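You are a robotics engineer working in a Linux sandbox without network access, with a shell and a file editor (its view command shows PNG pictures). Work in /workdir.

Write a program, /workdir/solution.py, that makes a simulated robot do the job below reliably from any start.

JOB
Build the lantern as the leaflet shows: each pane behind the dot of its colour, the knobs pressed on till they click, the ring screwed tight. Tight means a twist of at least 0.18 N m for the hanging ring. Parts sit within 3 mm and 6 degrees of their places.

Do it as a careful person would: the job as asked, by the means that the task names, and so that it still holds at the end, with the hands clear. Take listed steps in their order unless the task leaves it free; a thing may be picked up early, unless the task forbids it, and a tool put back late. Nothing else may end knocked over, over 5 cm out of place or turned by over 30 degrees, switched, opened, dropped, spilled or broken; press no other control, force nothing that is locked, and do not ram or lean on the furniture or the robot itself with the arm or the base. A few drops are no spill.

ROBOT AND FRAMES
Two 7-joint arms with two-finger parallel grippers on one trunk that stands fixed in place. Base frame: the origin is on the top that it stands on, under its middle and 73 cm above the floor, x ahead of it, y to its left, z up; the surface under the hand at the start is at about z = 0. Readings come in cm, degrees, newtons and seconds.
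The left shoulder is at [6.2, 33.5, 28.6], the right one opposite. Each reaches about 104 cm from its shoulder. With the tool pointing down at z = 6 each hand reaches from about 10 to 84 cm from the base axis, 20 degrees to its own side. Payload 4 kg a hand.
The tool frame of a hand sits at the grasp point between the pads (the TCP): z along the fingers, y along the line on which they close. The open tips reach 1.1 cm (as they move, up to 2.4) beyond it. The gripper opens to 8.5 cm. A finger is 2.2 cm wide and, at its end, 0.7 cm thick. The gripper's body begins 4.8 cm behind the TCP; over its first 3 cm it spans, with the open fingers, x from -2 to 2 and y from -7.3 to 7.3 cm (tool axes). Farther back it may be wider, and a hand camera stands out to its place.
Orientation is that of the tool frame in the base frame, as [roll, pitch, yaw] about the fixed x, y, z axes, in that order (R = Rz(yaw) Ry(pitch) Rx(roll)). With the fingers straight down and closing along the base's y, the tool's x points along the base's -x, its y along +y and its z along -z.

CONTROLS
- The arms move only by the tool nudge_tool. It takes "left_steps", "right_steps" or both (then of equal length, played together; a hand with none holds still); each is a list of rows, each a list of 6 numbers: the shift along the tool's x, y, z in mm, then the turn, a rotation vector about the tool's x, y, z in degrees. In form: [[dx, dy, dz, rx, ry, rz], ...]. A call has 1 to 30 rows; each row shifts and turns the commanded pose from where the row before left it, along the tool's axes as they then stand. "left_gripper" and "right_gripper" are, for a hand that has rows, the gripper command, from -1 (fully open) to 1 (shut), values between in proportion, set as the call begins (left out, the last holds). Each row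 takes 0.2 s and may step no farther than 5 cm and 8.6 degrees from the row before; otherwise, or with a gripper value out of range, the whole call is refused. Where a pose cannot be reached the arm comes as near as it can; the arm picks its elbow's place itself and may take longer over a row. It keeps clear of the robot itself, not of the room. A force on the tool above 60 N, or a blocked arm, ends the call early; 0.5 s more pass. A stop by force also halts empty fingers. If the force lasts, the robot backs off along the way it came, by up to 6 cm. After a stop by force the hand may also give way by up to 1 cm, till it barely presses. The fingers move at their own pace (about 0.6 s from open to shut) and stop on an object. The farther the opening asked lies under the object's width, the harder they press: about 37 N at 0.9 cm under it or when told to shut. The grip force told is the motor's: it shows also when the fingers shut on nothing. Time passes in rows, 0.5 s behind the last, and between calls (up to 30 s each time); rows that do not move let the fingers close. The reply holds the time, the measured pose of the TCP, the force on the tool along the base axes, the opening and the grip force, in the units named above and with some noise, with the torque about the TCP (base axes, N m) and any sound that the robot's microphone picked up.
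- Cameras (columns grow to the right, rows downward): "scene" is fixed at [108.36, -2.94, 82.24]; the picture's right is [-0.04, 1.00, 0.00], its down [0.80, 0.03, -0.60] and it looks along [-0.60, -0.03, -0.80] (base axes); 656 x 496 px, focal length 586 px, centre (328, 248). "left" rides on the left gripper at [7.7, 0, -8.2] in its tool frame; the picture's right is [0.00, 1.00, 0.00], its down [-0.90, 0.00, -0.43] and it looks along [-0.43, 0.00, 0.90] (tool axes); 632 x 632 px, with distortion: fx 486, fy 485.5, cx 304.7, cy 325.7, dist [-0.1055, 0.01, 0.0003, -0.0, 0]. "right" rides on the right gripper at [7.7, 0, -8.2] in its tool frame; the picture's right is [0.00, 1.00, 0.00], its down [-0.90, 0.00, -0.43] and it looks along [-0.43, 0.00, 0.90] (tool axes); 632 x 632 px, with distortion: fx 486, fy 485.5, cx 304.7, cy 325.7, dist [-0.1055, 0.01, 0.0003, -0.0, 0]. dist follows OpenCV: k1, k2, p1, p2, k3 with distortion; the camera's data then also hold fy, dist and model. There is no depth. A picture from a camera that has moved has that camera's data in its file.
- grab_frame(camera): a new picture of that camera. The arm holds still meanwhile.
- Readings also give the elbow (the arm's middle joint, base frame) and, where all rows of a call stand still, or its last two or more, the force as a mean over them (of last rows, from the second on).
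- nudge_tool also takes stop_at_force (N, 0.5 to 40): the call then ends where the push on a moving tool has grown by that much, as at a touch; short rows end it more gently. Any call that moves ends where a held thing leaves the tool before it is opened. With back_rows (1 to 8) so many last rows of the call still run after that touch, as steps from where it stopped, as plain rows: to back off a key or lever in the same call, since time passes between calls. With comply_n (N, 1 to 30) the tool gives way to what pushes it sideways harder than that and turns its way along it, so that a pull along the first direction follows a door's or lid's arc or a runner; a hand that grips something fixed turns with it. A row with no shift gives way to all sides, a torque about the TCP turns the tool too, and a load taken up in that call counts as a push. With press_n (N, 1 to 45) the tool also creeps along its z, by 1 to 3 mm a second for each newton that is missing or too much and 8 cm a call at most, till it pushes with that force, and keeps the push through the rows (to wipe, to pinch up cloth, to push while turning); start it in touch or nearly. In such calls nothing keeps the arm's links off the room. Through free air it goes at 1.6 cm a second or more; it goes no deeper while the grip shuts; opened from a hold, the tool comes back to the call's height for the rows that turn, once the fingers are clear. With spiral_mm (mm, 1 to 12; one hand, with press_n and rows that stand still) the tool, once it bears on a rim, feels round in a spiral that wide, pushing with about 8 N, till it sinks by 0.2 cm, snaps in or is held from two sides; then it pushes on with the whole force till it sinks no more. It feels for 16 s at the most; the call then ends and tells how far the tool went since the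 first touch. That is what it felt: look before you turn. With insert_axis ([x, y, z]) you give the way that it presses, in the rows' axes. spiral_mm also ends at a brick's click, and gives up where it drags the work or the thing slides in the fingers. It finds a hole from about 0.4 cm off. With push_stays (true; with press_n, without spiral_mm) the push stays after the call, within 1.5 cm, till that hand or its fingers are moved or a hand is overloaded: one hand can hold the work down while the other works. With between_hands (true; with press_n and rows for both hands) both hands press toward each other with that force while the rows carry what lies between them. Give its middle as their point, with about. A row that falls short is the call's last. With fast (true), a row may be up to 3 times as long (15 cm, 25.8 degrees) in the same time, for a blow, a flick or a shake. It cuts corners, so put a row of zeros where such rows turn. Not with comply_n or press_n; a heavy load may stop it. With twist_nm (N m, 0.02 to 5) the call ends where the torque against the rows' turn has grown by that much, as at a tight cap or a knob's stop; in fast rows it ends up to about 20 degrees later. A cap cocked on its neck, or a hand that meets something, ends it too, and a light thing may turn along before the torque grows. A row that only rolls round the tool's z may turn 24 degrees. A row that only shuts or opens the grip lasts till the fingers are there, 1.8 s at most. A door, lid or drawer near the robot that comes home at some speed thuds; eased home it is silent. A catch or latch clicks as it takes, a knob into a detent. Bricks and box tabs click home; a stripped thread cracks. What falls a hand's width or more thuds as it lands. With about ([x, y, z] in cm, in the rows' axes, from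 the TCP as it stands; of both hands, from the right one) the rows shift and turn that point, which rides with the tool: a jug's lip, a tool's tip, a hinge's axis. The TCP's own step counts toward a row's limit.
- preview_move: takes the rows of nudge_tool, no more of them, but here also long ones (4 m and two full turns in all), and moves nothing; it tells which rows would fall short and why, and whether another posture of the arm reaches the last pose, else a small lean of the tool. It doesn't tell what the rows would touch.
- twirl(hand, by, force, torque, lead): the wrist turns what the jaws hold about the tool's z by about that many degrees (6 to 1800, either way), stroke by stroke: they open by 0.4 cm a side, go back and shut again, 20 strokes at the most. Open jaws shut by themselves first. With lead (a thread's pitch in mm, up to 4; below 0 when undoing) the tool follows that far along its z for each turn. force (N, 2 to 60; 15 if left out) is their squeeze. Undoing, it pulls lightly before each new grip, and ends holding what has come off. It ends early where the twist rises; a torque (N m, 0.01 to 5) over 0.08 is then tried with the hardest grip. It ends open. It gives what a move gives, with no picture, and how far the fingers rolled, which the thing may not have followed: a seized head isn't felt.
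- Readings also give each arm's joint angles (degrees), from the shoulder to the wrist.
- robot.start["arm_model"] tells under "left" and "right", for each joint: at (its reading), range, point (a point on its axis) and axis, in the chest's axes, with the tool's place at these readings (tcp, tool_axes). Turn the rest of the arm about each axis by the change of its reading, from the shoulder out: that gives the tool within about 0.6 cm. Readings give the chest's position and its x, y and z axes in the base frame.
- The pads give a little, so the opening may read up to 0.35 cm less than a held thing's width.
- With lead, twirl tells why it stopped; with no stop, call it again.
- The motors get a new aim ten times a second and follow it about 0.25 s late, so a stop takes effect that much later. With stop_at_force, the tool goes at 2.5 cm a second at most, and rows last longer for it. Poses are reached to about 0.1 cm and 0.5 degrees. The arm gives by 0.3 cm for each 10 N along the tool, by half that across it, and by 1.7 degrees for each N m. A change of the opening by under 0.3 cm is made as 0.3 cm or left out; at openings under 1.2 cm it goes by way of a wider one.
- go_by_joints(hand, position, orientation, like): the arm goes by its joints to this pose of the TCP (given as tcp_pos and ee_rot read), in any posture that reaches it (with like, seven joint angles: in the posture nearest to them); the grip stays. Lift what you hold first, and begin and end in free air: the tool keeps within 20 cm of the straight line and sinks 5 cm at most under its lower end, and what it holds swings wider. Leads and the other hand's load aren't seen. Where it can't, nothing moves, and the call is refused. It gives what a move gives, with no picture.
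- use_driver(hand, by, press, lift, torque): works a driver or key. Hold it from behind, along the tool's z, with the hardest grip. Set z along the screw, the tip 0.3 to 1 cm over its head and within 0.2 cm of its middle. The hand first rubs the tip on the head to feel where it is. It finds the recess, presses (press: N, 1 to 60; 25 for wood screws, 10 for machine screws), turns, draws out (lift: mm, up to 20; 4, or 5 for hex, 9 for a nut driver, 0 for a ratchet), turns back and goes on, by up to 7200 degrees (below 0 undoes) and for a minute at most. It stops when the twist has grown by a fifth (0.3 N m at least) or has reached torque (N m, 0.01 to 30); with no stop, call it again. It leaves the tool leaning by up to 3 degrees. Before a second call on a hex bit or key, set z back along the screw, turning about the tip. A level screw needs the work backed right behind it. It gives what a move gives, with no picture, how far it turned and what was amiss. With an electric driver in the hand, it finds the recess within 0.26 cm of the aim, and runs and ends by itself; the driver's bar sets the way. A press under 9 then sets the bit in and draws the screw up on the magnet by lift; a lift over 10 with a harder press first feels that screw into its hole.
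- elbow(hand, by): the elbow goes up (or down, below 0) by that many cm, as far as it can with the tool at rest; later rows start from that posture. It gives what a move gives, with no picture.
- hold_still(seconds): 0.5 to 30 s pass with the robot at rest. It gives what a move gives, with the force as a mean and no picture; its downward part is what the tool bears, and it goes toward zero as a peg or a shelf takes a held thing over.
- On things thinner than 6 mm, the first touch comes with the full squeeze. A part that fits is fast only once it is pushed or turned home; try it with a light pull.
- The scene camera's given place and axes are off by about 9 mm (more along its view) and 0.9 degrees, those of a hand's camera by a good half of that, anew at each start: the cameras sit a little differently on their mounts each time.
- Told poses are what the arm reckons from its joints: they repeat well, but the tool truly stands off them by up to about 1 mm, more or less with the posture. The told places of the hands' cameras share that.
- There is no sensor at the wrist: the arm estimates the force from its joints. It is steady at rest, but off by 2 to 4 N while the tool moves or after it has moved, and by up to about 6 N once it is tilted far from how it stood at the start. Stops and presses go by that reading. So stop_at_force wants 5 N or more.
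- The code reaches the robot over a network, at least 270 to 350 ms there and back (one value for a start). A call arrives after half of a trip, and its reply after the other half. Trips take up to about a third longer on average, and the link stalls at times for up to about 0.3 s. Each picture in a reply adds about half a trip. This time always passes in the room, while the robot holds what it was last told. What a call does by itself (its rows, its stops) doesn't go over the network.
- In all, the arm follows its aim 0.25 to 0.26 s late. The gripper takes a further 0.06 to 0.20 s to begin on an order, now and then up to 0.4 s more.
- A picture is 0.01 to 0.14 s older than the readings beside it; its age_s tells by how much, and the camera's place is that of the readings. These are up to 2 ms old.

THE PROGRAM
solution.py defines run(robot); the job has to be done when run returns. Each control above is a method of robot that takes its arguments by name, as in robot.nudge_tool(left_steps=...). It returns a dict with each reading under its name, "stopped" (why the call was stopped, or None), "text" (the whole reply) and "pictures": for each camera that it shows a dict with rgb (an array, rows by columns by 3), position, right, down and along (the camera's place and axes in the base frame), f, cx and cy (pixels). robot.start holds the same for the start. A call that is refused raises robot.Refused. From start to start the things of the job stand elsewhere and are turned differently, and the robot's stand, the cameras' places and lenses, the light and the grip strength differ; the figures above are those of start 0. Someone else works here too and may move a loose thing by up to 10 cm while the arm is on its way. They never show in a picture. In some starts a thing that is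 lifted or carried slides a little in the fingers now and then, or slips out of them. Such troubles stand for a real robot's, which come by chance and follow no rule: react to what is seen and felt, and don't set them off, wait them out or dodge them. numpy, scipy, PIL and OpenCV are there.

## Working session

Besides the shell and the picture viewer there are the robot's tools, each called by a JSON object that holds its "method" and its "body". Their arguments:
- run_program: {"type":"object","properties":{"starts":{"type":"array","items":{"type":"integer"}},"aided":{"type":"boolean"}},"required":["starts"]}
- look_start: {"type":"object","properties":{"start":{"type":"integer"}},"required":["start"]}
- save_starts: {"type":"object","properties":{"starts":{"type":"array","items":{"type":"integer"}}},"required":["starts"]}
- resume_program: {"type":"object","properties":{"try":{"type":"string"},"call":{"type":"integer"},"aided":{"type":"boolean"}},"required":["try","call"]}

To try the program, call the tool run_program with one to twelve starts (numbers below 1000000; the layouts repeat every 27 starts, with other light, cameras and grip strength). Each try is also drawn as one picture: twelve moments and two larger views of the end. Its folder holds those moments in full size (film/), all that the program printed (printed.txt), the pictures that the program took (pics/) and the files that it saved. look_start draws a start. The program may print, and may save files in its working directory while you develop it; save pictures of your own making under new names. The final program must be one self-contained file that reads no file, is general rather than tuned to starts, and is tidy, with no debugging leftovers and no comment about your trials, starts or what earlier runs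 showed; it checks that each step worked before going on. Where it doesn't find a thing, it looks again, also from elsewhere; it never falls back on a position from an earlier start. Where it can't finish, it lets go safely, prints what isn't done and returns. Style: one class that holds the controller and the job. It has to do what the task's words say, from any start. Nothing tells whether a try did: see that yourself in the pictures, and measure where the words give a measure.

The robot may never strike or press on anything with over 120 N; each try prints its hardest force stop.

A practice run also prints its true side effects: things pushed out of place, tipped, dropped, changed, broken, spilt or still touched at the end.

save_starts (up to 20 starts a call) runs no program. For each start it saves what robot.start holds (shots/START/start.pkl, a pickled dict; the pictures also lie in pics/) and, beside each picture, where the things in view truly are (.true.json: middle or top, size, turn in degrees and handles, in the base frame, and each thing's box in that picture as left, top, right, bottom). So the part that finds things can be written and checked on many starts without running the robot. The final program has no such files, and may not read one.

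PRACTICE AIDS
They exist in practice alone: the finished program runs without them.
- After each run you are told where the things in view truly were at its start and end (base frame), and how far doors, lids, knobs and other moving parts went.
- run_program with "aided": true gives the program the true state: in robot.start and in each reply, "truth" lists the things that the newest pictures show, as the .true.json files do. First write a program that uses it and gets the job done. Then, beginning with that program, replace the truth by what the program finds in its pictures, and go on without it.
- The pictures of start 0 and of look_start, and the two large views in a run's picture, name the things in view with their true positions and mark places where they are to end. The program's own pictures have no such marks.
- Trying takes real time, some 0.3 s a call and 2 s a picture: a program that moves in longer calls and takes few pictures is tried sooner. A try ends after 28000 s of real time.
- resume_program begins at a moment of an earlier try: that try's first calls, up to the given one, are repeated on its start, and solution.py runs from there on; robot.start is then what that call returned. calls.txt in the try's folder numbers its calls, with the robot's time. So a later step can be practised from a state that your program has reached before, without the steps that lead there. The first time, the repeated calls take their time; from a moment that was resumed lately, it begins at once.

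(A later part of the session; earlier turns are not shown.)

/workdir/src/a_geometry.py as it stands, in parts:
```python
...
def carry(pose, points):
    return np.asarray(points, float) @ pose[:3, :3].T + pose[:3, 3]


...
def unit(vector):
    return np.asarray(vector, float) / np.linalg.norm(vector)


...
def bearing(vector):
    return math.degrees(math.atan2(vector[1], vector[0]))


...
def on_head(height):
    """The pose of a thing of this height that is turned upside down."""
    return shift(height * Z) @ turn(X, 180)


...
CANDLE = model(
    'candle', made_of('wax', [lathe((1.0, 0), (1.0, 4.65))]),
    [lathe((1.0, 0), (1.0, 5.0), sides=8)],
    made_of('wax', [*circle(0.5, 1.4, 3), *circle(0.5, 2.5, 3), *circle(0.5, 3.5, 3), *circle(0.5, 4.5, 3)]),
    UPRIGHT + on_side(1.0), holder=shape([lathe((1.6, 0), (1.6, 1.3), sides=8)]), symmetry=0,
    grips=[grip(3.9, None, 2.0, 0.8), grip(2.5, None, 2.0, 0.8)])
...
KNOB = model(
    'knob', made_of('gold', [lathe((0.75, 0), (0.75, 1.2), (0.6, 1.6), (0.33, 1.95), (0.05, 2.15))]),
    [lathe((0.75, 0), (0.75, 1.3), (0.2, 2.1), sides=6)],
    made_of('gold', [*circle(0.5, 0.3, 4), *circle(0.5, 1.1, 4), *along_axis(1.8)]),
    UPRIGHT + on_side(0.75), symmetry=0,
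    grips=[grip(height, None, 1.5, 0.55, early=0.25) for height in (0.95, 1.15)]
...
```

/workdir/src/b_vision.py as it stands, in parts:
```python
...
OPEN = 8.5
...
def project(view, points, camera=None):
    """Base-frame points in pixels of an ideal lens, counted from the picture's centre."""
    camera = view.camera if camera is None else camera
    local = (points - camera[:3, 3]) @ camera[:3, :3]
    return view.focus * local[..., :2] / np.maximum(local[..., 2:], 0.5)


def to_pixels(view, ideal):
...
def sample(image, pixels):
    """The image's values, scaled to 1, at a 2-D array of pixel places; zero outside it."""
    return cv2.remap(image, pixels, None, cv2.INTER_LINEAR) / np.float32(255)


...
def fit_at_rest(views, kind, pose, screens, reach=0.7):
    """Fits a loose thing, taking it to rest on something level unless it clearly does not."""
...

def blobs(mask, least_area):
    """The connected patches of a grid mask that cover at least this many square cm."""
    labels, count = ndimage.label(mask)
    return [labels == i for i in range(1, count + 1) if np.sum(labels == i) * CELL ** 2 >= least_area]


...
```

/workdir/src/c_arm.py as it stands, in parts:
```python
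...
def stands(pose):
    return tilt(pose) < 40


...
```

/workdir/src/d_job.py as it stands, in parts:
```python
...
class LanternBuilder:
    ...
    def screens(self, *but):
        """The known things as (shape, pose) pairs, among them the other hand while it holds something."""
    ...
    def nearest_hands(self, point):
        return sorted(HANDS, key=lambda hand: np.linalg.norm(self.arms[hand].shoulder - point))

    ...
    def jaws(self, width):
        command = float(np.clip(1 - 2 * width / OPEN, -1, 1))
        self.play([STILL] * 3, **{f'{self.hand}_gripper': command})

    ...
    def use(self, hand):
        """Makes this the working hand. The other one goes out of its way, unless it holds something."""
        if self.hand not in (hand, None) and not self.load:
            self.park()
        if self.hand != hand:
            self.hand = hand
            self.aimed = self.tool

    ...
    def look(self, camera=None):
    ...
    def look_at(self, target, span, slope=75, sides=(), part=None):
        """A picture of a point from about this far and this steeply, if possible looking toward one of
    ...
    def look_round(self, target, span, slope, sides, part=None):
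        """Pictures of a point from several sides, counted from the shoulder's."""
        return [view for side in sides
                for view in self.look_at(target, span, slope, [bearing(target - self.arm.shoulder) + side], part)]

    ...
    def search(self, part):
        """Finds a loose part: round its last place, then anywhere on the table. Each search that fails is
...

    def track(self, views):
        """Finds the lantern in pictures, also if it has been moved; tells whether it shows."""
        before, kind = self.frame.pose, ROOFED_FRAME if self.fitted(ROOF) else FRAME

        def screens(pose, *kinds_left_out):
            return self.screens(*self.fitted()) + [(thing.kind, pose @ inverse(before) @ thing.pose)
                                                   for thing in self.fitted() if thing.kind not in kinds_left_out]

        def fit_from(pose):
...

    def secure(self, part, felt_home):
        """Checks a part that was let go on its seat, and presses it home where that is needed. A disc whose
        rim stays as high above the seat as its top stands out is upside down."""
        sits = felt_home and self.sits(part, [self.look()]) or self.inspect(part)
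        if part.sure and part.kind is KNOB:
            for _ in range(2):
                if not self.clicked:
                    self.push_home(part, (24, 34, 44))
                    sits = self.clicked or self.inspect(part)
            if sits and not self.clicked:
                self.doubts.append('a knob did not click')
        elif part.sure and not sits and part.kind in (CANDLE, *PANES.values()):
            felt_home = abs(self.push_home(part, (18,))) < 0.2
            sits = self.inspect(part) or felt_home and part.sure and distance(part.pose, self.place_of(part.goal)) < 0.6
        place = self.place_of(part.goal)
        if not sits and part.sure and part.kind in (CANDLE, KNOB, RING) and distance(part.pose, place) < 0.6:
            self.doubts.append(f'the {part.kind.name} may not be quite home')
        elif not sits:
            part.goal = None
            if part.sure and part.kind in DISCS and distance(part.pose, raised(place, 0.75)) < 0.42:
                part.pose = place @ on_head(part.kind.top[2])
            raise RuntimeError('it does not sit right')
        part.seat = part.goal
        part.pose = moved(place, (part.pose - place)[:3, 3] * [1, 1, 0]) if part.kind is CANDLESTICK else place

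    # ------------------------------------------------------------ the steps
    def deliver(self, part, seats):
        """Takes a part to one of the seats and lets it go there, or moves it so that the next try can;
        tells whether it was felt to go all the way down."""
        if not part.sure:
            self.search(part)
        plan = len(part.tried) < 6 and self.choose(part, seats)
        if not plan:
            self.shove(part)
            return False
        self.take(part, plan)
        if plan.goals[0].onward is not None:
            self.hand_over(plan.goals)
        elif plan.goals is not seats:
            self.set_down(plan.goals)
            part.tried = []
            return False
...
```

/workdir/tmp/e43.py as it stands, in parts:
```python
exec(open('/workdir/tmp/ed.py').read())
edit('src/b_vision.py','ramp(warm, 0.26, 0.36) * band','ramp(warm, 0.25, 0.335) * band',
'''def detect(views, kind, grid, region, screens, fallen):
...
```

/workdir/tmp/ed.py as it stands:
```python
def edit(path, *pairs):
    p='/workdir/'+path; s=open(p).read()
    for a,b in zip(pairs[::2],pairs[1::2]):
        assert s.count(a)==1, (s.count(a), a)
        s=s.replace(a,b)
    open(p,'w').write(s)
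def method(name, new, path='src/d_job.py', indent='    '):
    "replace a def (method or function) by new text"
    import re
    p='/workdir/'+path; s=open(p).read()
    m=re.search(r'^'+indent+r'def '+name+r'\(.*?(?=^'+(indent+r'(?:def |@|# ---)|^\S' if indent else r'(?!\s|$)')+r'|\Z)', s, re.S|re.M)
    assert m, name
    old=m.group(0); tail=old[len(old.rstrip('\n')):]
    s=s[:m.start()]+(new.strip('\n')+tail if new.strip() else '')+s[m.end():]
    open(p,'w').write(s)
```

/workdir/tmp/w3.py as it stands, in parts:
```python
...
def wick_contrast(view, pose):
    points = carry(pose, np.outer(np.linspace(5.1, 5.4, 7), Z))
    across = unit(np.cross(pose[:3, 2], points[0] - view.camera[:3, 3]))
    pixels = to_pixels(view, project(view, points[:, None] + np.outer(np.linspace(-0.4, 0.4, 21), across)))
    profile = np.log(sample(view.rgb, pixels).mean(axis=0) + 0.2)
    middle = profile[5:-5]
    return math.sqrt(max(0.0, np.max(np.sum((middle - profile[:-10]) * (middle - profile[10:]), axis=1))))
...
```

```bash
cd /workdir && python3 - <<'E'
import sys; sys.path.insert(0,'tmp')
from ed import *
edit('src/b_vision.py','''def blobs(mask, least_area):''','''def wick_contrast(views, pose):
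    """How clearly the pictures show a thin line that stands out from the top of a candle at a pose."""
    points, contrast = carry(pose, np.outer(np.linspace(5.05, 5.4, 7), Z)), 0.0
    for view in views:
        across = unit(np.cross(pose[:3, 2], points[0] - view.camera[:3, 3]))
        pixels = to_pixels(view, project(view, points[:, None] + np.outer(np.linspace(-0.4, 0.4, 21), across)))
        profile = np.log(sample(view.rgb, pixels).mean(axis=0) + 0.2)
        ridges = np.sum((profile[5:-5] - profile[:-10]) * (profile[5:-5] - profile[10:]), axis=1)
        contrast += math.sqrt(max(0.0, ridges.max()))
    return contrast


def blobs(mask, least_area):''')
edit('src/d_job.py','''    def track(self, views):''','''    def tell_ends(self, part):
        """Looks at a lying knob or candle from both sides to see at which end its point or its wick is."""
        kind, middle, across = part.kind, carry(part.pose, part.kind.top / 2), bearing(part.pose[:3, 2]) + 90
        self.use(self.nearest_hands(middle)[0])
        self.jaws(OPEN)
        views = [view for side in (across, across + 180) for view in self.look_at(middle, 26, 70, [side], part)]
        fits = [fit_at_rest(views, kind, pose, self.screens(part))
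                for pose in (part.pose, part.pose @ on_head(kind.top[2])) if views]
        pose, quality = max(fits, key=lambda found: found[1], default=(None, 0.0))
        if quality > 0.4:
            ends = [pose, pose @ on_head(kind.points[:, 2].max())]
            part.pose = max(ends, key=lambda end: wick_contrast(views, end)) if kind is CANDLE else pose

    def track(self, views):''',
'''            self.search(part)
        plan =''','''            self.search(part)
        if part.kind in (KNOB, CANDLE) and not stands(part.pose):
            self.tell_ends(part)
        plan =''',
'''    def secure(self, part, felt_home):''','''    def wick_shows(self, candle):
        """Looks for the wick on a seated candle: from where the hand is, then from other sides."""
        top = carry(candle.pose, CANDLE.top)
        return (wick_contrast([self.look()], candle.pose) > 0.05
                or wick_contrast(self.look_round(top, 22, 50, (90, 0, -90), candle), candle.pose) > 0.12)

    def secure(self, part, felt_home):''',
'''            raise RuntimeError('it does not sit right')
''','''            raise RuntimeError('it does not sit right')
        if part.kind is CANDLE and not self.wick_shows(part):
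            self.doubts.append('no wick shows on the candle')
''')
E
ls dev; cat dev/x6.py; cat dev/x4.py | head -60
```

```text
base.py
debug.py
e1.py
e2.py
e3.py
e4.py
kin.py
knob_base.py
mk.py
x1.py
x2.py
x3.py
x4.py
x5.py
x6.py
QUIET = False
def spoil(self, part):
    self.update_floor()
    if not part.sure: self.search(part)
    flip = on_head({'drip pan': 1.1, 'crown': 1.0, 'smoke hood': 0.6}[part.kind.name])
    plan = next(p for h in self.nearest_hands(part.pose[:3, 3]) if (p := self.plan(part, self.free_spots(h, part.kind, part.pose, True), h)))
    self.take(part, plan)
    self.load.hold = self.load.hold @ flip
    keep = self.check_hold; self.check_hold = lambda view: None
    try:
        self.hand_over(self.meetings(self.hand, part))
        self.set_down(self.free_spots(self.hand, part.kind, part.pose, True))
    finally:
        del self.check_hold
    print('SPOILED', part.kind.name, desc(part.pose))
def build(self):
    for step in (2, 3, 6, 8, 9):
        while waiting := [part for part in self.parts if not part.seat and self.seats_for(part, step) and part.tries < 8]:
            part = min(waiting, key=self.turn_of)
            if not self.fitted(self.seats_for(part, step)[0].host): break
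            if part.kind in DISCS and not part.tries:
                for i in range(2):
                    if self.attempt('spoil', spoil, self, part): break
                    self.attempt('letting go', self.let_go)
                part.sure, part.tried = False, []
            part.tries += 1
            if not self.attempt(part.kind.name, self.install, part, step):
                self.attempt('letting go', self.let_go)
            if part.tries == 8 and not part.seat: print(f'FAILED {part.kind.name}')
    self.parts = [p for p in self.parts if p.seat or p.kind in DISCS]
LanternBuilder.build = build
QUIET = True
_take = LanternBuilder.take
def take(self, part, plan):
    _take(self, part, plan)
    if any(part is p for p in DROPS):
        DROPS[:] = [p for p in DROPS if p is not part]
        goal = moved(self.aimed, [*RNG.uniform(-1.5, 1.5, 2), RNG.uniform(4, 10)])
        if strain(self.arm, goal) == math.inf: goal = raised(self.aimed, 4)
        self.move(between(self.aimed, goal, 0.5))
        self.play(rows_between(self.aimed, goal, 1.2), **{f'{self.hand}_gripper': float(1 - 2 * min(self.width + 0.7, 8.5) / OPEN)})
        self.aimed = self.tool
        self.jaws(0)
        raise RuntimeError(f'TEST DROP from {desc(self.tool @ self.load.hold)}')
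LanternBuilder.take = take
def build(self):
    global DROPS, RNG
    RNG = np.random.default_rng(int(abs(self.frame.pose[0, 3] * 1000)))
    DROPS = [p for p in self.parts if RNG.random() < {'pane': 0.3, 'knob': 0.2, 'candlestick': 0.8, 'pan': 0.8, 'candle': 0.8}.get(p.kind.name.split()[-1], 0.5)]
    for step in range(2, 11):
        while waiting := [part for part in self.parts if not part.seat and self.seats_for(part, step) and part.tries < 8]:
            part = min(waiting, key=self.turn_of)
            if not self.fitted(self.seats_for(part, step)[0].host): break
            part.tries += 1
            if not self.attempt(part.kind.name, self.install, part, step):
                self.attempt('letting go', self.let_go)
            if part.tries == 8 and not part.seat: print(f'FAILED {part.kind.name}')
LanternBuilder.build = build
```

```bash
cd /workdir && ls && ls src dev tmp | head -150 && wc -l src/*.py && cat dev/mk.py
```

```text
dev
pics
runs
shots
solution.py
src
start0
tmp
dev:
base.py
debug.py
e1.py
e2.py
e3.py
e4.py
kin.py
knob_base.py
mk.py
x1.py
x2.py
x3.py
x4.py
x5.py
x6.py

src:
a_geometry.py
b_vision.py
c_arm.py
d_job.py

tmp:
R.txt
a.txt
b.txt
ba.py
ba2.py
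cal0.npy
cal24left.npy
cal24right.npy
col.py
crop.py
e.py
e15.py
e16.py
e17.py
e18.py
e19.py
e20.py
e21.py
e22.py
e26.py
e27.py
e28.py
e29.py
e30.py
e31.py
e32.py
e33.py
e34.py
e40.py
e41.py
e42.py
e43.py
e44.py
e45.py
ed.py
final_033.py
final_035.py
final_037.py
final_038.py
fits.py
l006.png
l009.png
l011.png
lg.sh
lib.py
lying.pkl
m0.png
m1.png
m1.py
m2.png
m2.py
m3.py
m4.py
mock.py
mont.py
o1.txt
o2.txt
off.py
p1.py
p2.py
rect.py
ref.pkl
s1.png
s2.png
sheet.py
solution_020.py
src_bak_014
src_bak_015
src_bak_020
src_bak_023
src_bak_024
src_bak_026
src_bak_027
src_bak_033
src_bak_034
src_bak_036
src_bak_038
t1.py
t10.py
t11.py
t12.py
t13.py
t14.py
t15.py
t16.py
t2.py
t20.py
t21.py
t22.py
t23.py
t24.py
t25.py
t26.py
t27.py
t28.py
t29.py
t3.py
t4.py
t40.py
t41.py
t42.py
t43.py
t44.py
t45.py
t46.py
t5.py
t6.py
t7.py
t8.py
t9.py
tab.py
top.txt
v1.py
v2.py
v3.py
v4.py
v5.py
v6.py
v7.py
w1.py
w2.py
w3.py
   351 src/a_geometry.py
   378 src/b_vision.py
   123 src/c_arm.py
  1098 src/d_job.py
  1950 total
"""mk.py [final] [-v] [-s statefile] [-e experiment.py]"""
import sys,glob,base64
a=sys.argv[1:]
src=''.join(open(f).read() for f in sorted(glob.glob('/workdir/src/*.py')))
if 'final' not in a:
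    src+=open('/workdir/dev/debug.py').read()
    src+=f"VERBOSE = {'-v' in a}\n"
    st=base64.b64encode(open(a[a.index('-s')+1],'rb').read()).decode() if '-s' in a else ''
    src+=f"STATE = {st!r}\n"
    if '-e' in a: src+=open(a[a.index('-e')+1]).read()
compile(src,'solution.py','exec')
open('/workdir/solution.py','w').write(src)
```

```bash
cd /workdir && diff -r src tmp/src_bak_038 -x __pycache__
```

```text
diff -r -x __pycache__ src/b_vision.py tmp/src_bak_038/b_vision.py
314,325d313
< def wick_contrast(views, pose):
<     """How clearly the pictures show a thin line that stands out from the top of a candle at a pose."""
<     points, contrast = carry(pose, np.outer(np.linspace(5.05, 5.4, 7), Z)), 0.0
<     for view in views:
<         across = unit(np.cross(pose[:3, 2], points[0] - view.camera[:3, 3]))
<         pixels = to_pixels(view, project(view, points[:, None] + np.outer(np.linspace(-0.4, 0.4, 21), across)))
<         profile = np.log(sample(view.rgb, pixels).mean(axis=0) + 0.2)
<         ridges = np.sum((profile[5:-5] - profile[:-10]) * (profile[5:-5] - profile[10:]), axis=1)
<         contrast += math.sqrt(max(0.0, ridges.max()))
<     return contrast
< 
< 
diff -r -x __pycache__ src/d_job.py tmp/src_bak_038/d_job.py
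367,379d366
<     def tell_ends(self, part):
<         """Looks at a lying knob or candle from both sides to see at which end its point or its wick is."""
<         kind, middle, across = part.kind, carry(part.pose, part.kind.top / 2), bearing(part.pose[:3, 2]) + 90
<         self.use(self.nearest_hands(middle)[0])
<         self.jaws(OPEN)
<         views = [view for side in (across, across + 180) for view in self.look_at(middle, 26, 70, [side], part)]
<         fits = [fit_at_rest(views, kind, pose, self.screens(part))
<                 for pose in (part.pose, part.pose @ on_head(kind.top[2])) if views]
<         pose, quality = max(fits, key=lambda found: found[1], default=(None, 0.0))
<         if quality > 0.4:
<             ends = [pose, pose @ on_head(kind.points[:, 2].max())]
<             part.pose = max(ends, key=lambda end: wick_contrast(views, end)) if kind is CANDLE else pose
< 
942,947d928
<     def wick_shows(self, candle):
<         """Looks for the wick on a seated candle: from where the hand is, then from other sides."""
<         top = carry(candle.pose, CANDLE.top)
<         return (wick_contrast([self.look()], candle.pose) > 0.05
<                 or wick_contrast(self.look_round(top, 22, 50, (90, 0, -90), candle), candle.pose) > 0.12)
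< 
970,971d950
<         if part.kind is CANDLE and not self.wick_shows(part):
<             self.doubts.append('no wick shows on the candle')
982,983d960
<         if part.kind in (KNOB, CANDLE) and not stands(part.pose):
<             self.tell_ends(part)
```

```bash
cd /workdir && sed -n 1,560p src/d_job.py
```

```text
# ---------------------------------------------------------------- the job

TOUCH = 7.0
SURE = 0.5
ATTEMPTS = 14
SEARCHES = 5
WOUND = 140.0
SHOVE = 5.5
FINGER_TIP = grip(0.0, None, 0.0, 0.0, low=True)
LEANS = (0, 15, -15, 30, -30, 45, -45, 60, -60)


class LanternBuilder:
    """Finds the parts, fits them in the leaflet's order and checks each one. A step that goes wrong
    raises RuntimeError and is begun again from a new look."""

    def __init__(self, robot):
        self.robot, self.reading = robot, robot.start
        self.arms = {hand: read_arm(robot.start, hand) for hand in HANDS}
        self.mounts = {camera: np.eye(4) for camera in (*HANDS, 'scene')}
        self.tints = {camera: first_table_colour(robot.start['pictures'][camera]['rgb']) for camera in self.mounts}
        self.gains = {camera: TABLE_TINT / tint for camera, tint in self.tints.items()}
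        self.hand = self.aimed = None
        self.table = SimpleNamespace(heights=np.full(GRID.shape[:2], 26.0))
        self.lookouts = []
        self.frame = None
        self.parts, self.holders = [], []
        self.loads = {}
        self.clicked = False
        self.doubts = []

    # ------------------------------------------------------------ what is where

    @property
    def arm(self):
        return self.arms[self.hand]

    @property
    def tool(self):
        return self.tool_of(self.hand)

    @property
    def load(self):
        return self.loads.get(self.hand)

    @property
    def width(self):
        return self.reading[f'{self.hand}_grip_width']

    @property
    def joints(self):
        return np.array(self.reading[f'{self.hand}_joint angles'])

    def tool_of(self, hand):
        pose = shift(self.reading[f'{hand}_tcp_pos'])
        pose[:3, :3] = Rotation.from_euler('xyz', self.reading[f'{hand}_ee_rot'], degrees=True).as_matrix()
        return pose

    def fitted(self, kind=None):
        """The frame and the parts that sit in it, or those of one kind."""
        things = [self.frame] + [part for part in self.parts if part.seat] if self.frame else []
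        return [thing for thing in things if kind is None or thing.kind is kind]

    def screens(self, *but):
        """The known things as (shape, pose) pairs, among them the other hand while it holds something."""
        for hand, load in self.loads.items():
            load.part.pose = self.tool_of(hand) @ load.hold
        things = [thing for thing in [self.frame, *self.parts] if thing and all(thing is not other for other in but)]
        return ([(thing.kind, thing.pose) for thing in things if thing.pose is not None]
                + [(HOLDER, pose) for pose in self.holders]
                + [(gripper(load.width), self.tool_of(hand)) for hand, load in self.loads.items() if hand != self.hand])

    def obstacles(self, but=None):
        """Points that cover the known things."""
        return np.vstack([np.zeros((0, 3))] + [carry(pose, thing.skin) for thing, pose in self.screens(but)])

    def lantern_top(self):
        return max((carry(thing.pose, thing.kind.corners)[:, 2].max() for thing in self.fitted()), default=PIN_TOP)

    def update_floor(self):
        """Tells the arms how high their links have to stay over each place."""
        heights, points = self.table.heights.astype(np.float32), self.obstacles()
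        np.maximum.at(heights, cells(points), points[:, 2])
        for arm in self.arms.values():
            arm.floor = cv2.dilate(heights, disc(4.5)) + LINK_RADIUS

    def nearest_hands(self, point):
        return sorted(HANDS, key=lambda hand: np.linalg.norm(self.arms[hand].shoulder - point))

    # ------------------------------------------------------------ moving

    def call(self, control, **arguments):
        try:
            self.reading = getattr(self.robot, control)(**arguments)
        except self.robot.Refused as refusal:
            raise RuntimeError(f'a move was refused: {refusal}') from refusal
        sounds = self.reading['text'].partition('heard')[2].partition('\n')[0]
        self.clicked |= 'snap' in sounds or 'click' in sounds
        return self.reading['stopped']

    def play(self, rows, **options):
        """Plays rows with the working hand; returns why they stopped early, if they did."""
        for first in range(0, len(rows), 30):
            if self.call('nudge_tool', **{f'{self.hand}_steps': rows[first:first + 30]}, **options):
                break
        return self.reading['stopped']

    def glide(self, goal, pace, **options):
        """Moves straight toward a pose, keeping track of where the hand is told to be; tells whether
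        the move was stopped."""
        offset = goal[:3, 3] - self.aimed[:3, 3]
        stopped = self.play(rows_between(self.aimed, goal, pace), **options)
        if stopped:
            goal = between(self.aimed, goal, (self.tool - self.aimed)[:3, 3] @ offset / (offset @ offset + 1e-9))
        astray = distance(goal, self.tool) > 0.4 or np.linalg.norm(difference(goal, self.tool)[1]) > 2
        self.aimed = self.tool if astray else goal
        return bool(stopped)

    def feel(self, goal, force=TOUCH, pace=0.5):
        """Moves straight toward a pose until something resists; tells whether something did."""
        return self.glide(goal, pace, stop_at_force=force) or 'leant on' in self.reading['text']

    def move(self, goal, guarded=False):
        """Moves straight to a pose where nothing should be in the way."""
        if self.feel(goal, 10, 1.5) if guarded else self.glide(goal, 2.0):
            raise RuntimeError(f'something is in the way: {self.reading["stopped"] or "the arm touches it"}')

    def jaws(self, width):
        command = float(np.clip(1 - 2 * width / OPEN, -1, 1))
        self.play([STILL] * 3, **{f'{self.hand}_gripper': command})

    def carried(self):
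        """The hand and its load as (shape, pose in the tool frame) pairs."""
        return [(gripper(self.width), np.eye(4))] + ([(self.load.part.kind, self.load.hold)] if self.load else [])

    def way_up(self, arm, tool, height, shapes):
        """Two poses that take shapes from a tool pose up to a height: straight up as far as the arm
        goes, then in toward the shoulder. None if it cannot."""
        rise = max(0, height - min(carry(tool @ hold, thing.corners)[:, 2].min() for thing, hold in shapes))
        inward = -unit(wrist_from_shoulder(arm, tool) * [1, 1, 0])
        straight = (raised(tool, step) for step in np.linspace(rise, 0, math.ceil(rise / 2) + 1))
        pulled = (moved(tool, rise * Z + pull * inward) for pull in (0, 2, -2, 4, -4, 6, 8, 11, 14, 18, 23, 30))
        way = [next((pose for pose in poses if solve(arm, pose) is not None), None) for poses in (straight, pulled)]
        return None if way[1] is None else [tool if way[0] is None else way[0], way[1]]

    def is_clear(self, poses, shapes, points, margin):
        return all(gap(thing, pose @ hold, points) > margin
                   and headroom(thing, pose @ hold, self.table.heights) > margin
                   for pose in poses for thing, hold in shapes)

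    def check_reach(self, goal):
        if solve(self.arm, goal) is None:
            raise RuntimeError('it is out of reach')

    def route(self, goal):
        """The lowest ways up from here and from a goal between which the joints can swing freely."""
        shapes, points = self.carried(), self.obstacles(self.load and self.load.part)
        for height in np.arange(self.lantern_top() + 3, 45, 4):
            up, down = (self.way_up(self.arm, pose, height, shapes) for pose in (self.aimed, goal))
            if up and down:
                ends = solve(self.arm, up[1]), solve(self.arm, down[1])
                swing = [forward(self.arm, joints) for joints in np.linspace(*ends, 16)]
                if (all(links_clear(self.arm, joints) for _, _, joints in swing)
                        and self.is_clear([tool for tool, _, _ in swing], shapes, points, 2.0)):
                    return up, down
        raise RuntimeError('there is no free way for the arm')

    def swing(self, goal, joints, halvings=3):
        """Goes to a pose by the joints; a swing that is refused as too wide is made in halves."""
        rotation = Rotation.from_matrix(goal[:3, :3]).as_euler('xyz', degrees=True)
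        try:
            stopped = self.call('go_by_joints', hand=self.hand, position=goal[:3, 3].tolist(),
                                orientation=rotation.tolist(), like=joints.tolist())
        except RuntimeError:
            if not halvings:
                raise
            halfway = (self.joints + joints) / 2
            self.swing(forward(self.arm, halfway)[0], halfway, halvings - 1)
            self.swing(goal, joints, halvings - 1)
        else:
            self.aimed = self.tool if stopped else goal
            if stopped:
                raise RuntimeError(f'a swing was cut short: {stopped}')

    def travel(self, goal, width=None):
        """Takes the hand over everything to a pose; width is the opening with which it comes down."""
        self.check_reach(goal)
        up, down = self.route(goal)
        for pose in up:
            if distance(self.tool, pose) > 0.5:
                self.move(pose)
        self.swing(down[1], solve(self.arm, down[1]))
        if width is not None:
            self.jaws(width)
        for pose in (down[0], goal):
            if distance(self.tool, pose) > 0.5:
                self.move(pose, guarded=True)

    def park(self):
        side = np.sign(self.arm.shoulder[1])
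        place = self.arm.shoulder * [1, 1, 0] + 33 * heading(42 * side) + 40 * Z
        self.travel(pose_of(place, heading(42 * side - 90), -Z))

    def use(self, hand):
        """Makes this the working hand. The other one goes out of its way, unless it holds something."""
        if self.hand not in (hand, None) and not self.load:
            self.park()
        if self.hand != hand:
            self.hand = hand
            self.aimed = self.tool

    # ------------------------------------------------------------ looking

    def look(self, camera=None):
        camera = camera or self.hand
        picture = self.robot.grab_frame(camera=camera)['pictures'][camera]
        colour = table_colour(picture['rgb'], self.tints[camera])
        if colour is not None:
            self.gains[camera] = TABLE_TINT / colour
        told = pose_of(picture['position'], np.array(picture['down'], float), picture['along'])
        return SimpleNamespace(
            name=camera, rgb=picture['rgb'], gain=self.gains[camera], told=told, camera=told @ self.mounts[camera],
            focus=np.array([picture['f'], picture.get('fy', picture['f'])]), maps={},
            centre=np.array([picture['cx'], picture['cy']]), distortion=picture.get('dist', [0] * 5),
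            screens=[(gripper(self.width).front, self.tool)] if camera == self.hand else [])

    def shown(self, thing, tool):
        """The share of a thing that the hand's camera would see with the tool at a pose."""
        camera, points = tool @ CAMERA_MOUNT, carry(thing.pose, [point for _, point in thing.kind.core])
        rays, local = np.linspace(camera[:3, 3], points, 30), carry(inverse(camera), points)
        hidden = np.abs(local[:, :2]).max(axis=1) > 0.62 * local[:, 2]
        hidden |= np.any(rays[..., 2] < self.table.heights[cells(rays)] - 2, axis=0)
        riders = [(gripper(self.width).front, np.eye(4))] + self.carried()[1:]
        others = self.screens(thing, self.load and self.load.part)
        for screen, pose in others + [(rider, tool @ hold) for rider, hold in riders]:
            hidden |= behind(screen.body, carry(inverse(pose), camera[:3, 3]), carry(inverse(pose), points))
        return 1 - hidden.mean()

    def look_at(self, target, span, slope=75, sides=(), part=None):
        """A picture of a point from about this far and this steeply, if possible looking toward one of
        sides and with nothing in front of the part that is there."""
        options, points = [], self.obstacles(self.load and self.load.part)
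        for pitch, yaw in itertools.product((slope, slope - 15, slope + 15), range(0, 360, 20)):
            along = math.cos(math.radians(pitch)) * heading(yaw) - math.sin(math.radians(pitch)) * Z
            tool = pose_of(target - span * along, heading(yaw), along) @ inverse(CAMERA_MOUNT)
            cost = strain(self.arm, tool)
            if cost < math.inf and self.is_clear([tool], self.carried(), points, 2.5):
                swing = np.abs(solve(self.arm, tool) - self.joints).max()
                detour = min((angle(heading(yaw), heading(side)) + swing / 8 for side in sides), default=swing)
                hidden = 1 - self.shown(part, tool) if part else 0
                options.append((cost + abs(pitch - slope) / 20 + detour / 90 + 3 * hidden, tool))
        if not options:
            return []
        self.travel(min(options, key=lambda option: option[0])[1])
        return [self.look()]

    def look_round(self, target, span, slope, sides, part=None):
        """Pictures of a point from several sides, counted from the shoulder's."""
        return [view for side in sides
                for view in self.look_at(target, span, slope, [bearing(target - self.arm.shoulder) + side], part)]

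    def look_over_table(self, slope=85):
        """Pictures of the whole table from above."""
        views = []
        for point in sorted(self.lookouts, key=lambda p: (self.nearest_hands(p)[0] != self.hand, abs(p[1]), p[0])):
            self.use(self.nearest_hands(point)[0])
            views += self.look_at(point, 46, slope)
        return views

    def calibrate(self):
        """Finds how the working hand's camera sits on its mount, from pictures of the frame."""
        for _ in range(3):
            middle = self.frame.pose[:3, 3] + 7 * Z
            views = (self.look_round(middle, 28, 85, (120,)) + self.look_round(middle, 36, 55, (60, 0, -60))
                     + self.look_round(middle, 27, 70, (-120, 180)))
            found = [(view, *self.sight_frame(view)) for view in views]
            found = [(view, pose) for view, pose, quality in found if quality > SURE]
            if len(found) < 4:
                self.find_frame(self.look_over_table())
                continue
            base = levelled(found[-1][1], 0)
            matches = [match_edges(view, FRAME, pose, 0.1, []) for view, pose in found]

            def errors(values):
                mount, pose = shift(values[:3]) @ turn(values[3:6]), moved(base, values[6:9], values[9:])
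                return [misfit(match, pose, match.view.told @ mount) for match in matches]

            values = np.zeros(12)
            for scale in (50, 10, 3, 1.5):
                values = robust_fit(lambda v: np.concatenate(errors(v)), np.concatenate([m.weight for m in matches]),
                                    values, (0.6, 0.6, 0.6, 0.6, 0.6, 0.6, 2, 2, 0.03, 0.1, 0.1, 5), scale)
            self.frame.pose = levelled(moved(base, values[6:9], values[9:]), 0)
< truncated lines 295-310 >
...lity = max(map(self.sight_frame, views), key=lambda found: found[1], default=(None, 0.0))
        if quality < SURE:
            raise RuntimeError('the frame is nowhere to be seen')
        self.frame = SimpleNamespace(kind=FRAME, pose=levelled(pose, 0), seat=None, sure=True)

    def spot(self, part, views, grid):
        """Looks for a loose part in pictures; tells whether it shows."""
        region = (self.table.top & (self.table.heights < 2))[cells(grid)]
        fallen = part.tries > 0
        screens = [(CAGE if fallen and thing is FRAME else thing, pose) for thing, pose in self.screens(part)]
        pose, quality = detect(views, part.kind, grid, region, screens, fallen, part.pose) if views else (None, 0.0)
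        part.sure = quality > SURE
        if part.sure:
            part.pose = pose
            if part.kind.holder is HOLDER and tilt(pose) < 5 and pose[2, 3] < BOARD + 0.4:
                self.holders.append(pose)
        return part.sure

    def survey(self):
        """Maps the table, calibrates both hand cameras and finds the frame and the parts."""
        self.update_floor()
        for hand in HANDS:
            self.use(hand)
        self.park()
        views = [self.look('scene')]
        self.table.top = chart(views, []).top
        lattice = [np.array([x, y, 0.0]) for x in range(20, 90, 20) for y in range(-50, 50, 20)]
        self.lookouts = [point for point in lattice if self.table.top[cells(point)]]
        views += self.look_over_table()
        self.find_frame(views[1:])
        self.table = chart(views, self.screens())
        self.update_floor()
        for hand in (self.hand, OTHER[self.hand]):
            self.use(hand)
            self.calibrate()
        for view in views:
            view.camera = view.told @ self.mounts[view.name]
        self.holders = []
        self.parts = [SimpleNamespace(kind=place.kind, pose=None, sure=False, origin=None, goal=None, seat=None,
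                                      tries=0, misses=0, tried=[]) for place in SEATS]
        for part in sorted(self.parts, key=lambda part: -len(part.kind.skin)):
            self.spot(part, views[1:], GRID)
        self.table = chart(views, self.screens())

    def search(self, part):
        """Finds a loose part: round its last place, then anywhere on the table. Each search that fails is
        followed by one from other sides."""
        if part.pose is not None:
            point, sides = part.pose[:3, 3] * [1, 1, 0] + 3 * Z, np.array([0, 100, -100]) + 50 * part.misses
            self.use(self.nearest_hands(point)[0])
            self.jaws(OPEN)
            if self.spot(part, self.look_round(point, 32, 70 - 5 * part.misses, sides), window(point, 20)):
                return
        if not self.spot(part, self.look_over_table(85 - 8 * part.misses), GRID):
            part.misses += 1
            raise RuntimeError('it is nowhere to be seen')

    def tell_ends(self, part):
        """Looks at a lying knob or candle from both sides to see at which end its point or its wick is."""
        kind, middle, across = part.kind, carry(part.pose, part.kind.top / 2), bearing(part.pose[:3, 2]) + 90
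        self.use(self.nearest_hands(middle)[0])
        self.jaws(OPEN)
        views = [view for side in (across, across + 180) for view in self.look_at(middle, 26, 70, [side], part)]
        fits = [fit_at_rest(views, kind, pose, self.screens(part))
                for pose in (part.pose, part.pose @ on_head(kind.top[2])) if views]
        pose, quality = max(fits, key=lambda found: found[1], default=(None, 0.0))
        if quality > 0.4:
            ends = [pose, pose @ on_head(kind.points[:, 2].max())]
            part.pose = max(ends, key=lambda end: wick_contrast(views, end)) if kind is CANDLE else pose

    def track(self, views):
        """Finds the lantern in pictures, also if it has been moved; tells whether it shows."""
        before, kind = self.frame.pose, ROOFED_FRAME if self.fitted(ROOF) else FRAME

        def screens(pose, *kinds_left_out):
            return self.screens(*self.fitted()) + [(thing.kind, pose @ inverse(before) @ thing.pose)
                                                   for thing in self.fitted() if thing.kind not in kinds_left_out]

        def fit_from(pose):
            return fit(views, kind, pose, (1, 1, 0.1, 0.15, 0.15, 5), screens(pose, FRAME, ROOF), reach=0.5)

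        def turned_right(pose):
            """The eight sides look alike but for the dots and the pins."""
            turns = [nearest_alike(FRAME, pose @ turn(Z, yaw), before) for yaw in (0, 45, 90, 135)]
            return max(turns, key=lambda pose: agreement(views, FRAME, pose, screens(pose, FRAME), doubt=60)
                       - angle(pose[:3, 0], before[:3, 0]) / 500)

        pose, quality = fit_from(levelled(before, 0))
        if quality < SURE:
            grid = window(before[:3, 3], 25)
            layer = layers(views, grid, [(self.load.part.kind, self.load.part.pose)] if self.load else [])
            for guess in guesses(layer, grid, kind, np.linalg.norm(grid - before[:3, 3], axis=-1) < 13, (0.0,))[:4]:
                guess = fit_from(turned_right(fit_from(guess)[0]))[0]
                borne = agreement(views, kind, guess, screens(guess, FRAME, ROOF), doubt=60)
                if borne > quality + 0.1:
                    pose, quality = guess, borne
        self.frame.sure = quality > 0.35
        if self.frame.sure:
            for thing in self.fitted():
                thing.pose = pose @ inverse(before) @ thing.pose
        return self.frame.sure

    def find_lantern(self):
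        for side in (0, 90, -90, 180):
            if self.track(self.look_round(self.frame.pose[:3, 3] + 10 * Z, 42, 75, (side,)) or [self.look()]):
                return
        raise RuntimeError('the lantern is nowhere to be seen')

    def holding(self):
        return bool(self.load) and self.width > self.load.width - 0.18

    def check_hold(self, view):
        """Measures how the load sits in the fingers, which may have let it slide or swing. Of a pane that
        is held by its faces the camera sees only the edge, which does not tell a slide."""
        part, tool = self.load.part, self.tool
        if not self.holding():
            raise RuntimeError('it has slipped out of the fingers')
        screens = self.screens(part)
        pads = tool @ shift((finger_reach(self.load.width) - 0.8) * Z)
        across, _, along = 0.05 + 0.4 * np.abs(tool[2, :3])
        firm = fit([view], part.kind, part.pose, (0.002, 0.04, 0.002, 0.25, 0.01, 0.5), screens, pads, 0.2)
        slid = fit([view], part.kind, firm[0], (across, 0.02, along, 0.1, 2, 0.3), screens, pads)
        edge_on = part.kind in PANES.values() and self.load.way.closing is Y
        has_slid = not edge_on and slid[1] > max(firm[1] + 0.1, 0.55) and distance(slid[0], firm[0]) > 0.3
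        pose, quality = slid if has_slid else firm
        if quality > 0.3:
            self.load.hold = inverse(tool) @ pose

    # ------------------------------------------------------------ planning

    def closings(self, part, way):
        """The nearly level lines along which the fingers may close on a part."""
        if way.closing is not None:
            lines = [sign * part.pose[:3, :3] @ way.closing for sign in (1, -1)]
        elif stands(part.pose) or overturned(part.pose):
            lines = [unit(np.cross(part.pose[:3, 2], heading(yaw))) for yaw in range(0, 360, 15)]
        else:
            lines = [sign * unit(np.cross(part.pose[:3, 2], Z)) for sign in (1, -1)]
        return [line for line in lines if abs(line[2]) < 0.5]

    def lowered(self, part, way, tool):
        """A grasp with the tips kept above the table, or None if the pads then miss the part."""
        lowest = carry(part.pose, part.kind.corners)[:, 2].min()
        tool = raised(tool, max(0.0, lowest + 0.03 - carry(tool, gripper(way.width).tips)[:, 2].min()))
        contacts = carry(inverse(tool) @ part.pose, way.height * Z + np.outer([-0.4, 0.4], way.width * way.closing))
        on_pads = contacts[:, 2].max() < finger_reach(way.width) - 0.08 and np.abs(contacts[:, 0]).max() < 0.8
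        return tool if on_pads else None

    def grasps(self, part):
        """Ways to hold a part as it lies: (cost, grip, tool pose), the plainest first."""
        upright, axis, found = stands(part.pose) or overturned(part.pose), part.pose[:3, 2], []
        for rank, way in enumerate(part.kind.grips):
            if way.lying and upright:
                continue
            asides = (0, 0.55, -0.55, 0.7, -0.7) if way.low else (0, 0.4, -0.4, 0.75, -0.75)
            slants = (0, 25, -25) if way.closing is None and not upright else (0,)
            for closing, lean, slant in itertools.product(self.closings(part, way), LEANS, slants):
                at = pose_of(carry(part.pose, way.height * Z), closing, -axis * axis[2] if upright else -Z)
                at = moved(at, 0, slant * axis)
                oddness = 0.5 * rank + abs(lean) / (12 if way.low else 30) + abs(slant) / 12
                for aside, cover in itertools.product(asides, {way.cover} if way.low else {way.cover, 0.25}):
                    tool = at @ turn(Y, lean) @ shift([-aside, 0, cover - finger_reach(way.width)])
                    tool = self.lowered(part, way, tool) if way.low else tool
                    if tool is not None:
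                        found.append((oddness + abs(aside) + 0.5 * (cover < way.cover), way, tool))
        return sorted(found, key=lambda grasp: grasp[0])

    def pick_cost(self, arm, part, way, tool, points):
        """How awkward it is to take a part with the tool at a pose; infinite if that cannot be done."""
        tips = carry(tool, gripper(way.width).tips)
        lowest = carry(part.pose, part.kind.corners)[:, 2].min()
        above = carry(inverse(part.pose), tips)[:, 2] if stands(part.pose) else tips[:, 2] - lowest
        if not way.low and above.min() < 0.05 or headroom(gripper(way.width), tool, self.table.heights) < -0.15:
            return math.inf
        wide = gripper(way.width + 1.6)
        room = min(gap(wide, pose, points) for pose in (tool, backed(tool, 2.5), backed(tool, 5), raised(tool, 4)))
        if room < 0.25 or gap(gripper(way.width + 0.4), tool, carry(part.pose, part.kind.skin)) < 0:
            return math.inf
        cost = max(strain(arm, pose) for pose in (tool, backed(tool, 5), raised(tool, 4)))
        if cost < math.inf:
            shapes = [(wide, np.eye(4)), (part.kind, inverse(tool) @ part.pose)]
            up = self.way_up(arm, tool, self.lantern_top() + 3, shapes)
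            if not up or not self.is_clear([between(*up, share) for share in (0.25, 0.5, 0.75)], shapes, points, 0.8):
                return math.inf
        for old_way, old in part.tried:
            if old_way is way and abs(tool[:3, 1] @ old[:3, 1]) > 0.8:
                cost += 1.0 + 0.7 * (angle(tool[:3, 2], old[:3, 2]) < 10)
        return cost + float(ramp(room, 2.0, 0.0)) + 2.5 * (headroom(wide, tool, self.table.boards) < -0.3)

    def stances(self, part, hold, way, goal):
        """The poses in which a held part may be put on a goal. The tool leans only so far, and leaves the
        top free for a hand that is to take over; on a disc the two hands close crosswise."""
        place, lean = self.place_of(goal), angle(hold[2, :3], -Z)
        if goal.onward is not None and part.kind in DISCS:
            return [place @ turn(Z, -bearing(hold[1, :3]))] if lean > 130 else []
        if not stands(place):
            top_free = lean > 81 and way.height < part.kind.grips[0].height - 0.3
            return [place] if goal.onward is None or top_free else []
        if way.closing is Z or goal.host and lean > (8 if part.kind is RING else 50):
            return []
        if part.kind.symmetry and goal.host is FRAME or part.kind in PANES.values():
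            return [place @ turn(Z, yaw) for yaw in range(0, 360, part.kind.symmetry)]
        return [place @ turn(Z, yaw - bearing(hold[1, :3])) for yaw in np.arange(0, 360, 22.5)]

    def placing(self, arm, part, hold, way, goals):
        """The best of the goals for a held part: (cost, goal, part's pose), or None."""
        points, wide, best = self.obstacles(part), gripper(way.width + 0.7), None
        leeway = 0.12 if self.load else 0.0
        for goal in goals:
            for pose in self.stances(part, hold, way, goal):
                tool = raised(pose, way.early * bool(goal.host)) @ inverse(hold)
                height = headroom(gripper(way.width), tool, self.table.heights)
                if height < -0.3 - leeway:
                    continue
                room = min(gap(wide, at, points) for at in (tool, raised(tool, 2), raised(tool, 5), backed(tool, 3)))
                cost = goal.toll + ramp(room, 1.5, 0.0) + ramp(height, 0.0, -0.3) + ((180 - tilt(tool)) / 70) ** 2
                if room > 0.08 - leeway and cost < (best[0] if best else math.inf):
                    hover = raised(pose @ inverse(hold), self.hover_height(goal))
                    cost += max(strain(arm, at) for at in (tool, hover, backed(tool, 3)))
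                    if cost < math.inf and goal.host and part.kind is RING:
                        cost += abs(arm.spin * solve(arm, tool)[6] + WOUND) / 60
                    if cost < (best[0] if best else math.inf):
                        best = cost, goal, pose
        return best

    def place_of(self, goal):
        """The base-frame pose of a seat in the lantern, or of a spot on the table."""
        if goal.host is None:
            return goal.pose
        host = self.fitted(goal.host)[0]
        return host.pose @ (inverse(host.seat.pose) if host.seat else np.eye(4)) @ goal.pose

    def hover_height(self, goal):
        return max(goal.depth + 2, self.lantern_top() + 1.2 - goal.pose[2, 3]) if goal.host else 5.0

    def plan(self, part, goals, hand):
        """The plainest way for a hand to take a part so that it can be put on one of the goals, or None."""
        arm, points, placings, best = self.arms[hand], self.obstacles(part), {}, None
        any_spin = not part.kind.symmetry and (stands(goals[0].pose) or goals[0].onward is not None)
        for cost, way, tool in self.grasps(part):
            if best and cost > max(best.plain, best.cost - 0.6):
                break
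            hold = inverse(tool) @ part.pose
            key = id(way), tuple((hold[:3, 2:] if any_spin else hold[:3]).round(1).flat)
            off_axis = part.kind is RING and goals[0].host and abs(hold[0, 3]) > 0.1
            if placings.get(key, True) is None or off_axis or not self.stances(part, hold, way, goals[0]):
                continue
            plain, cost = cost, cost + self.pick_cost(arm, part, way, tool, points)
            if cost < (best.cost if best else math.inf):
                if key not in placings:
                    placings[key] = self.placing(arm, part, hold, way, goals)
```

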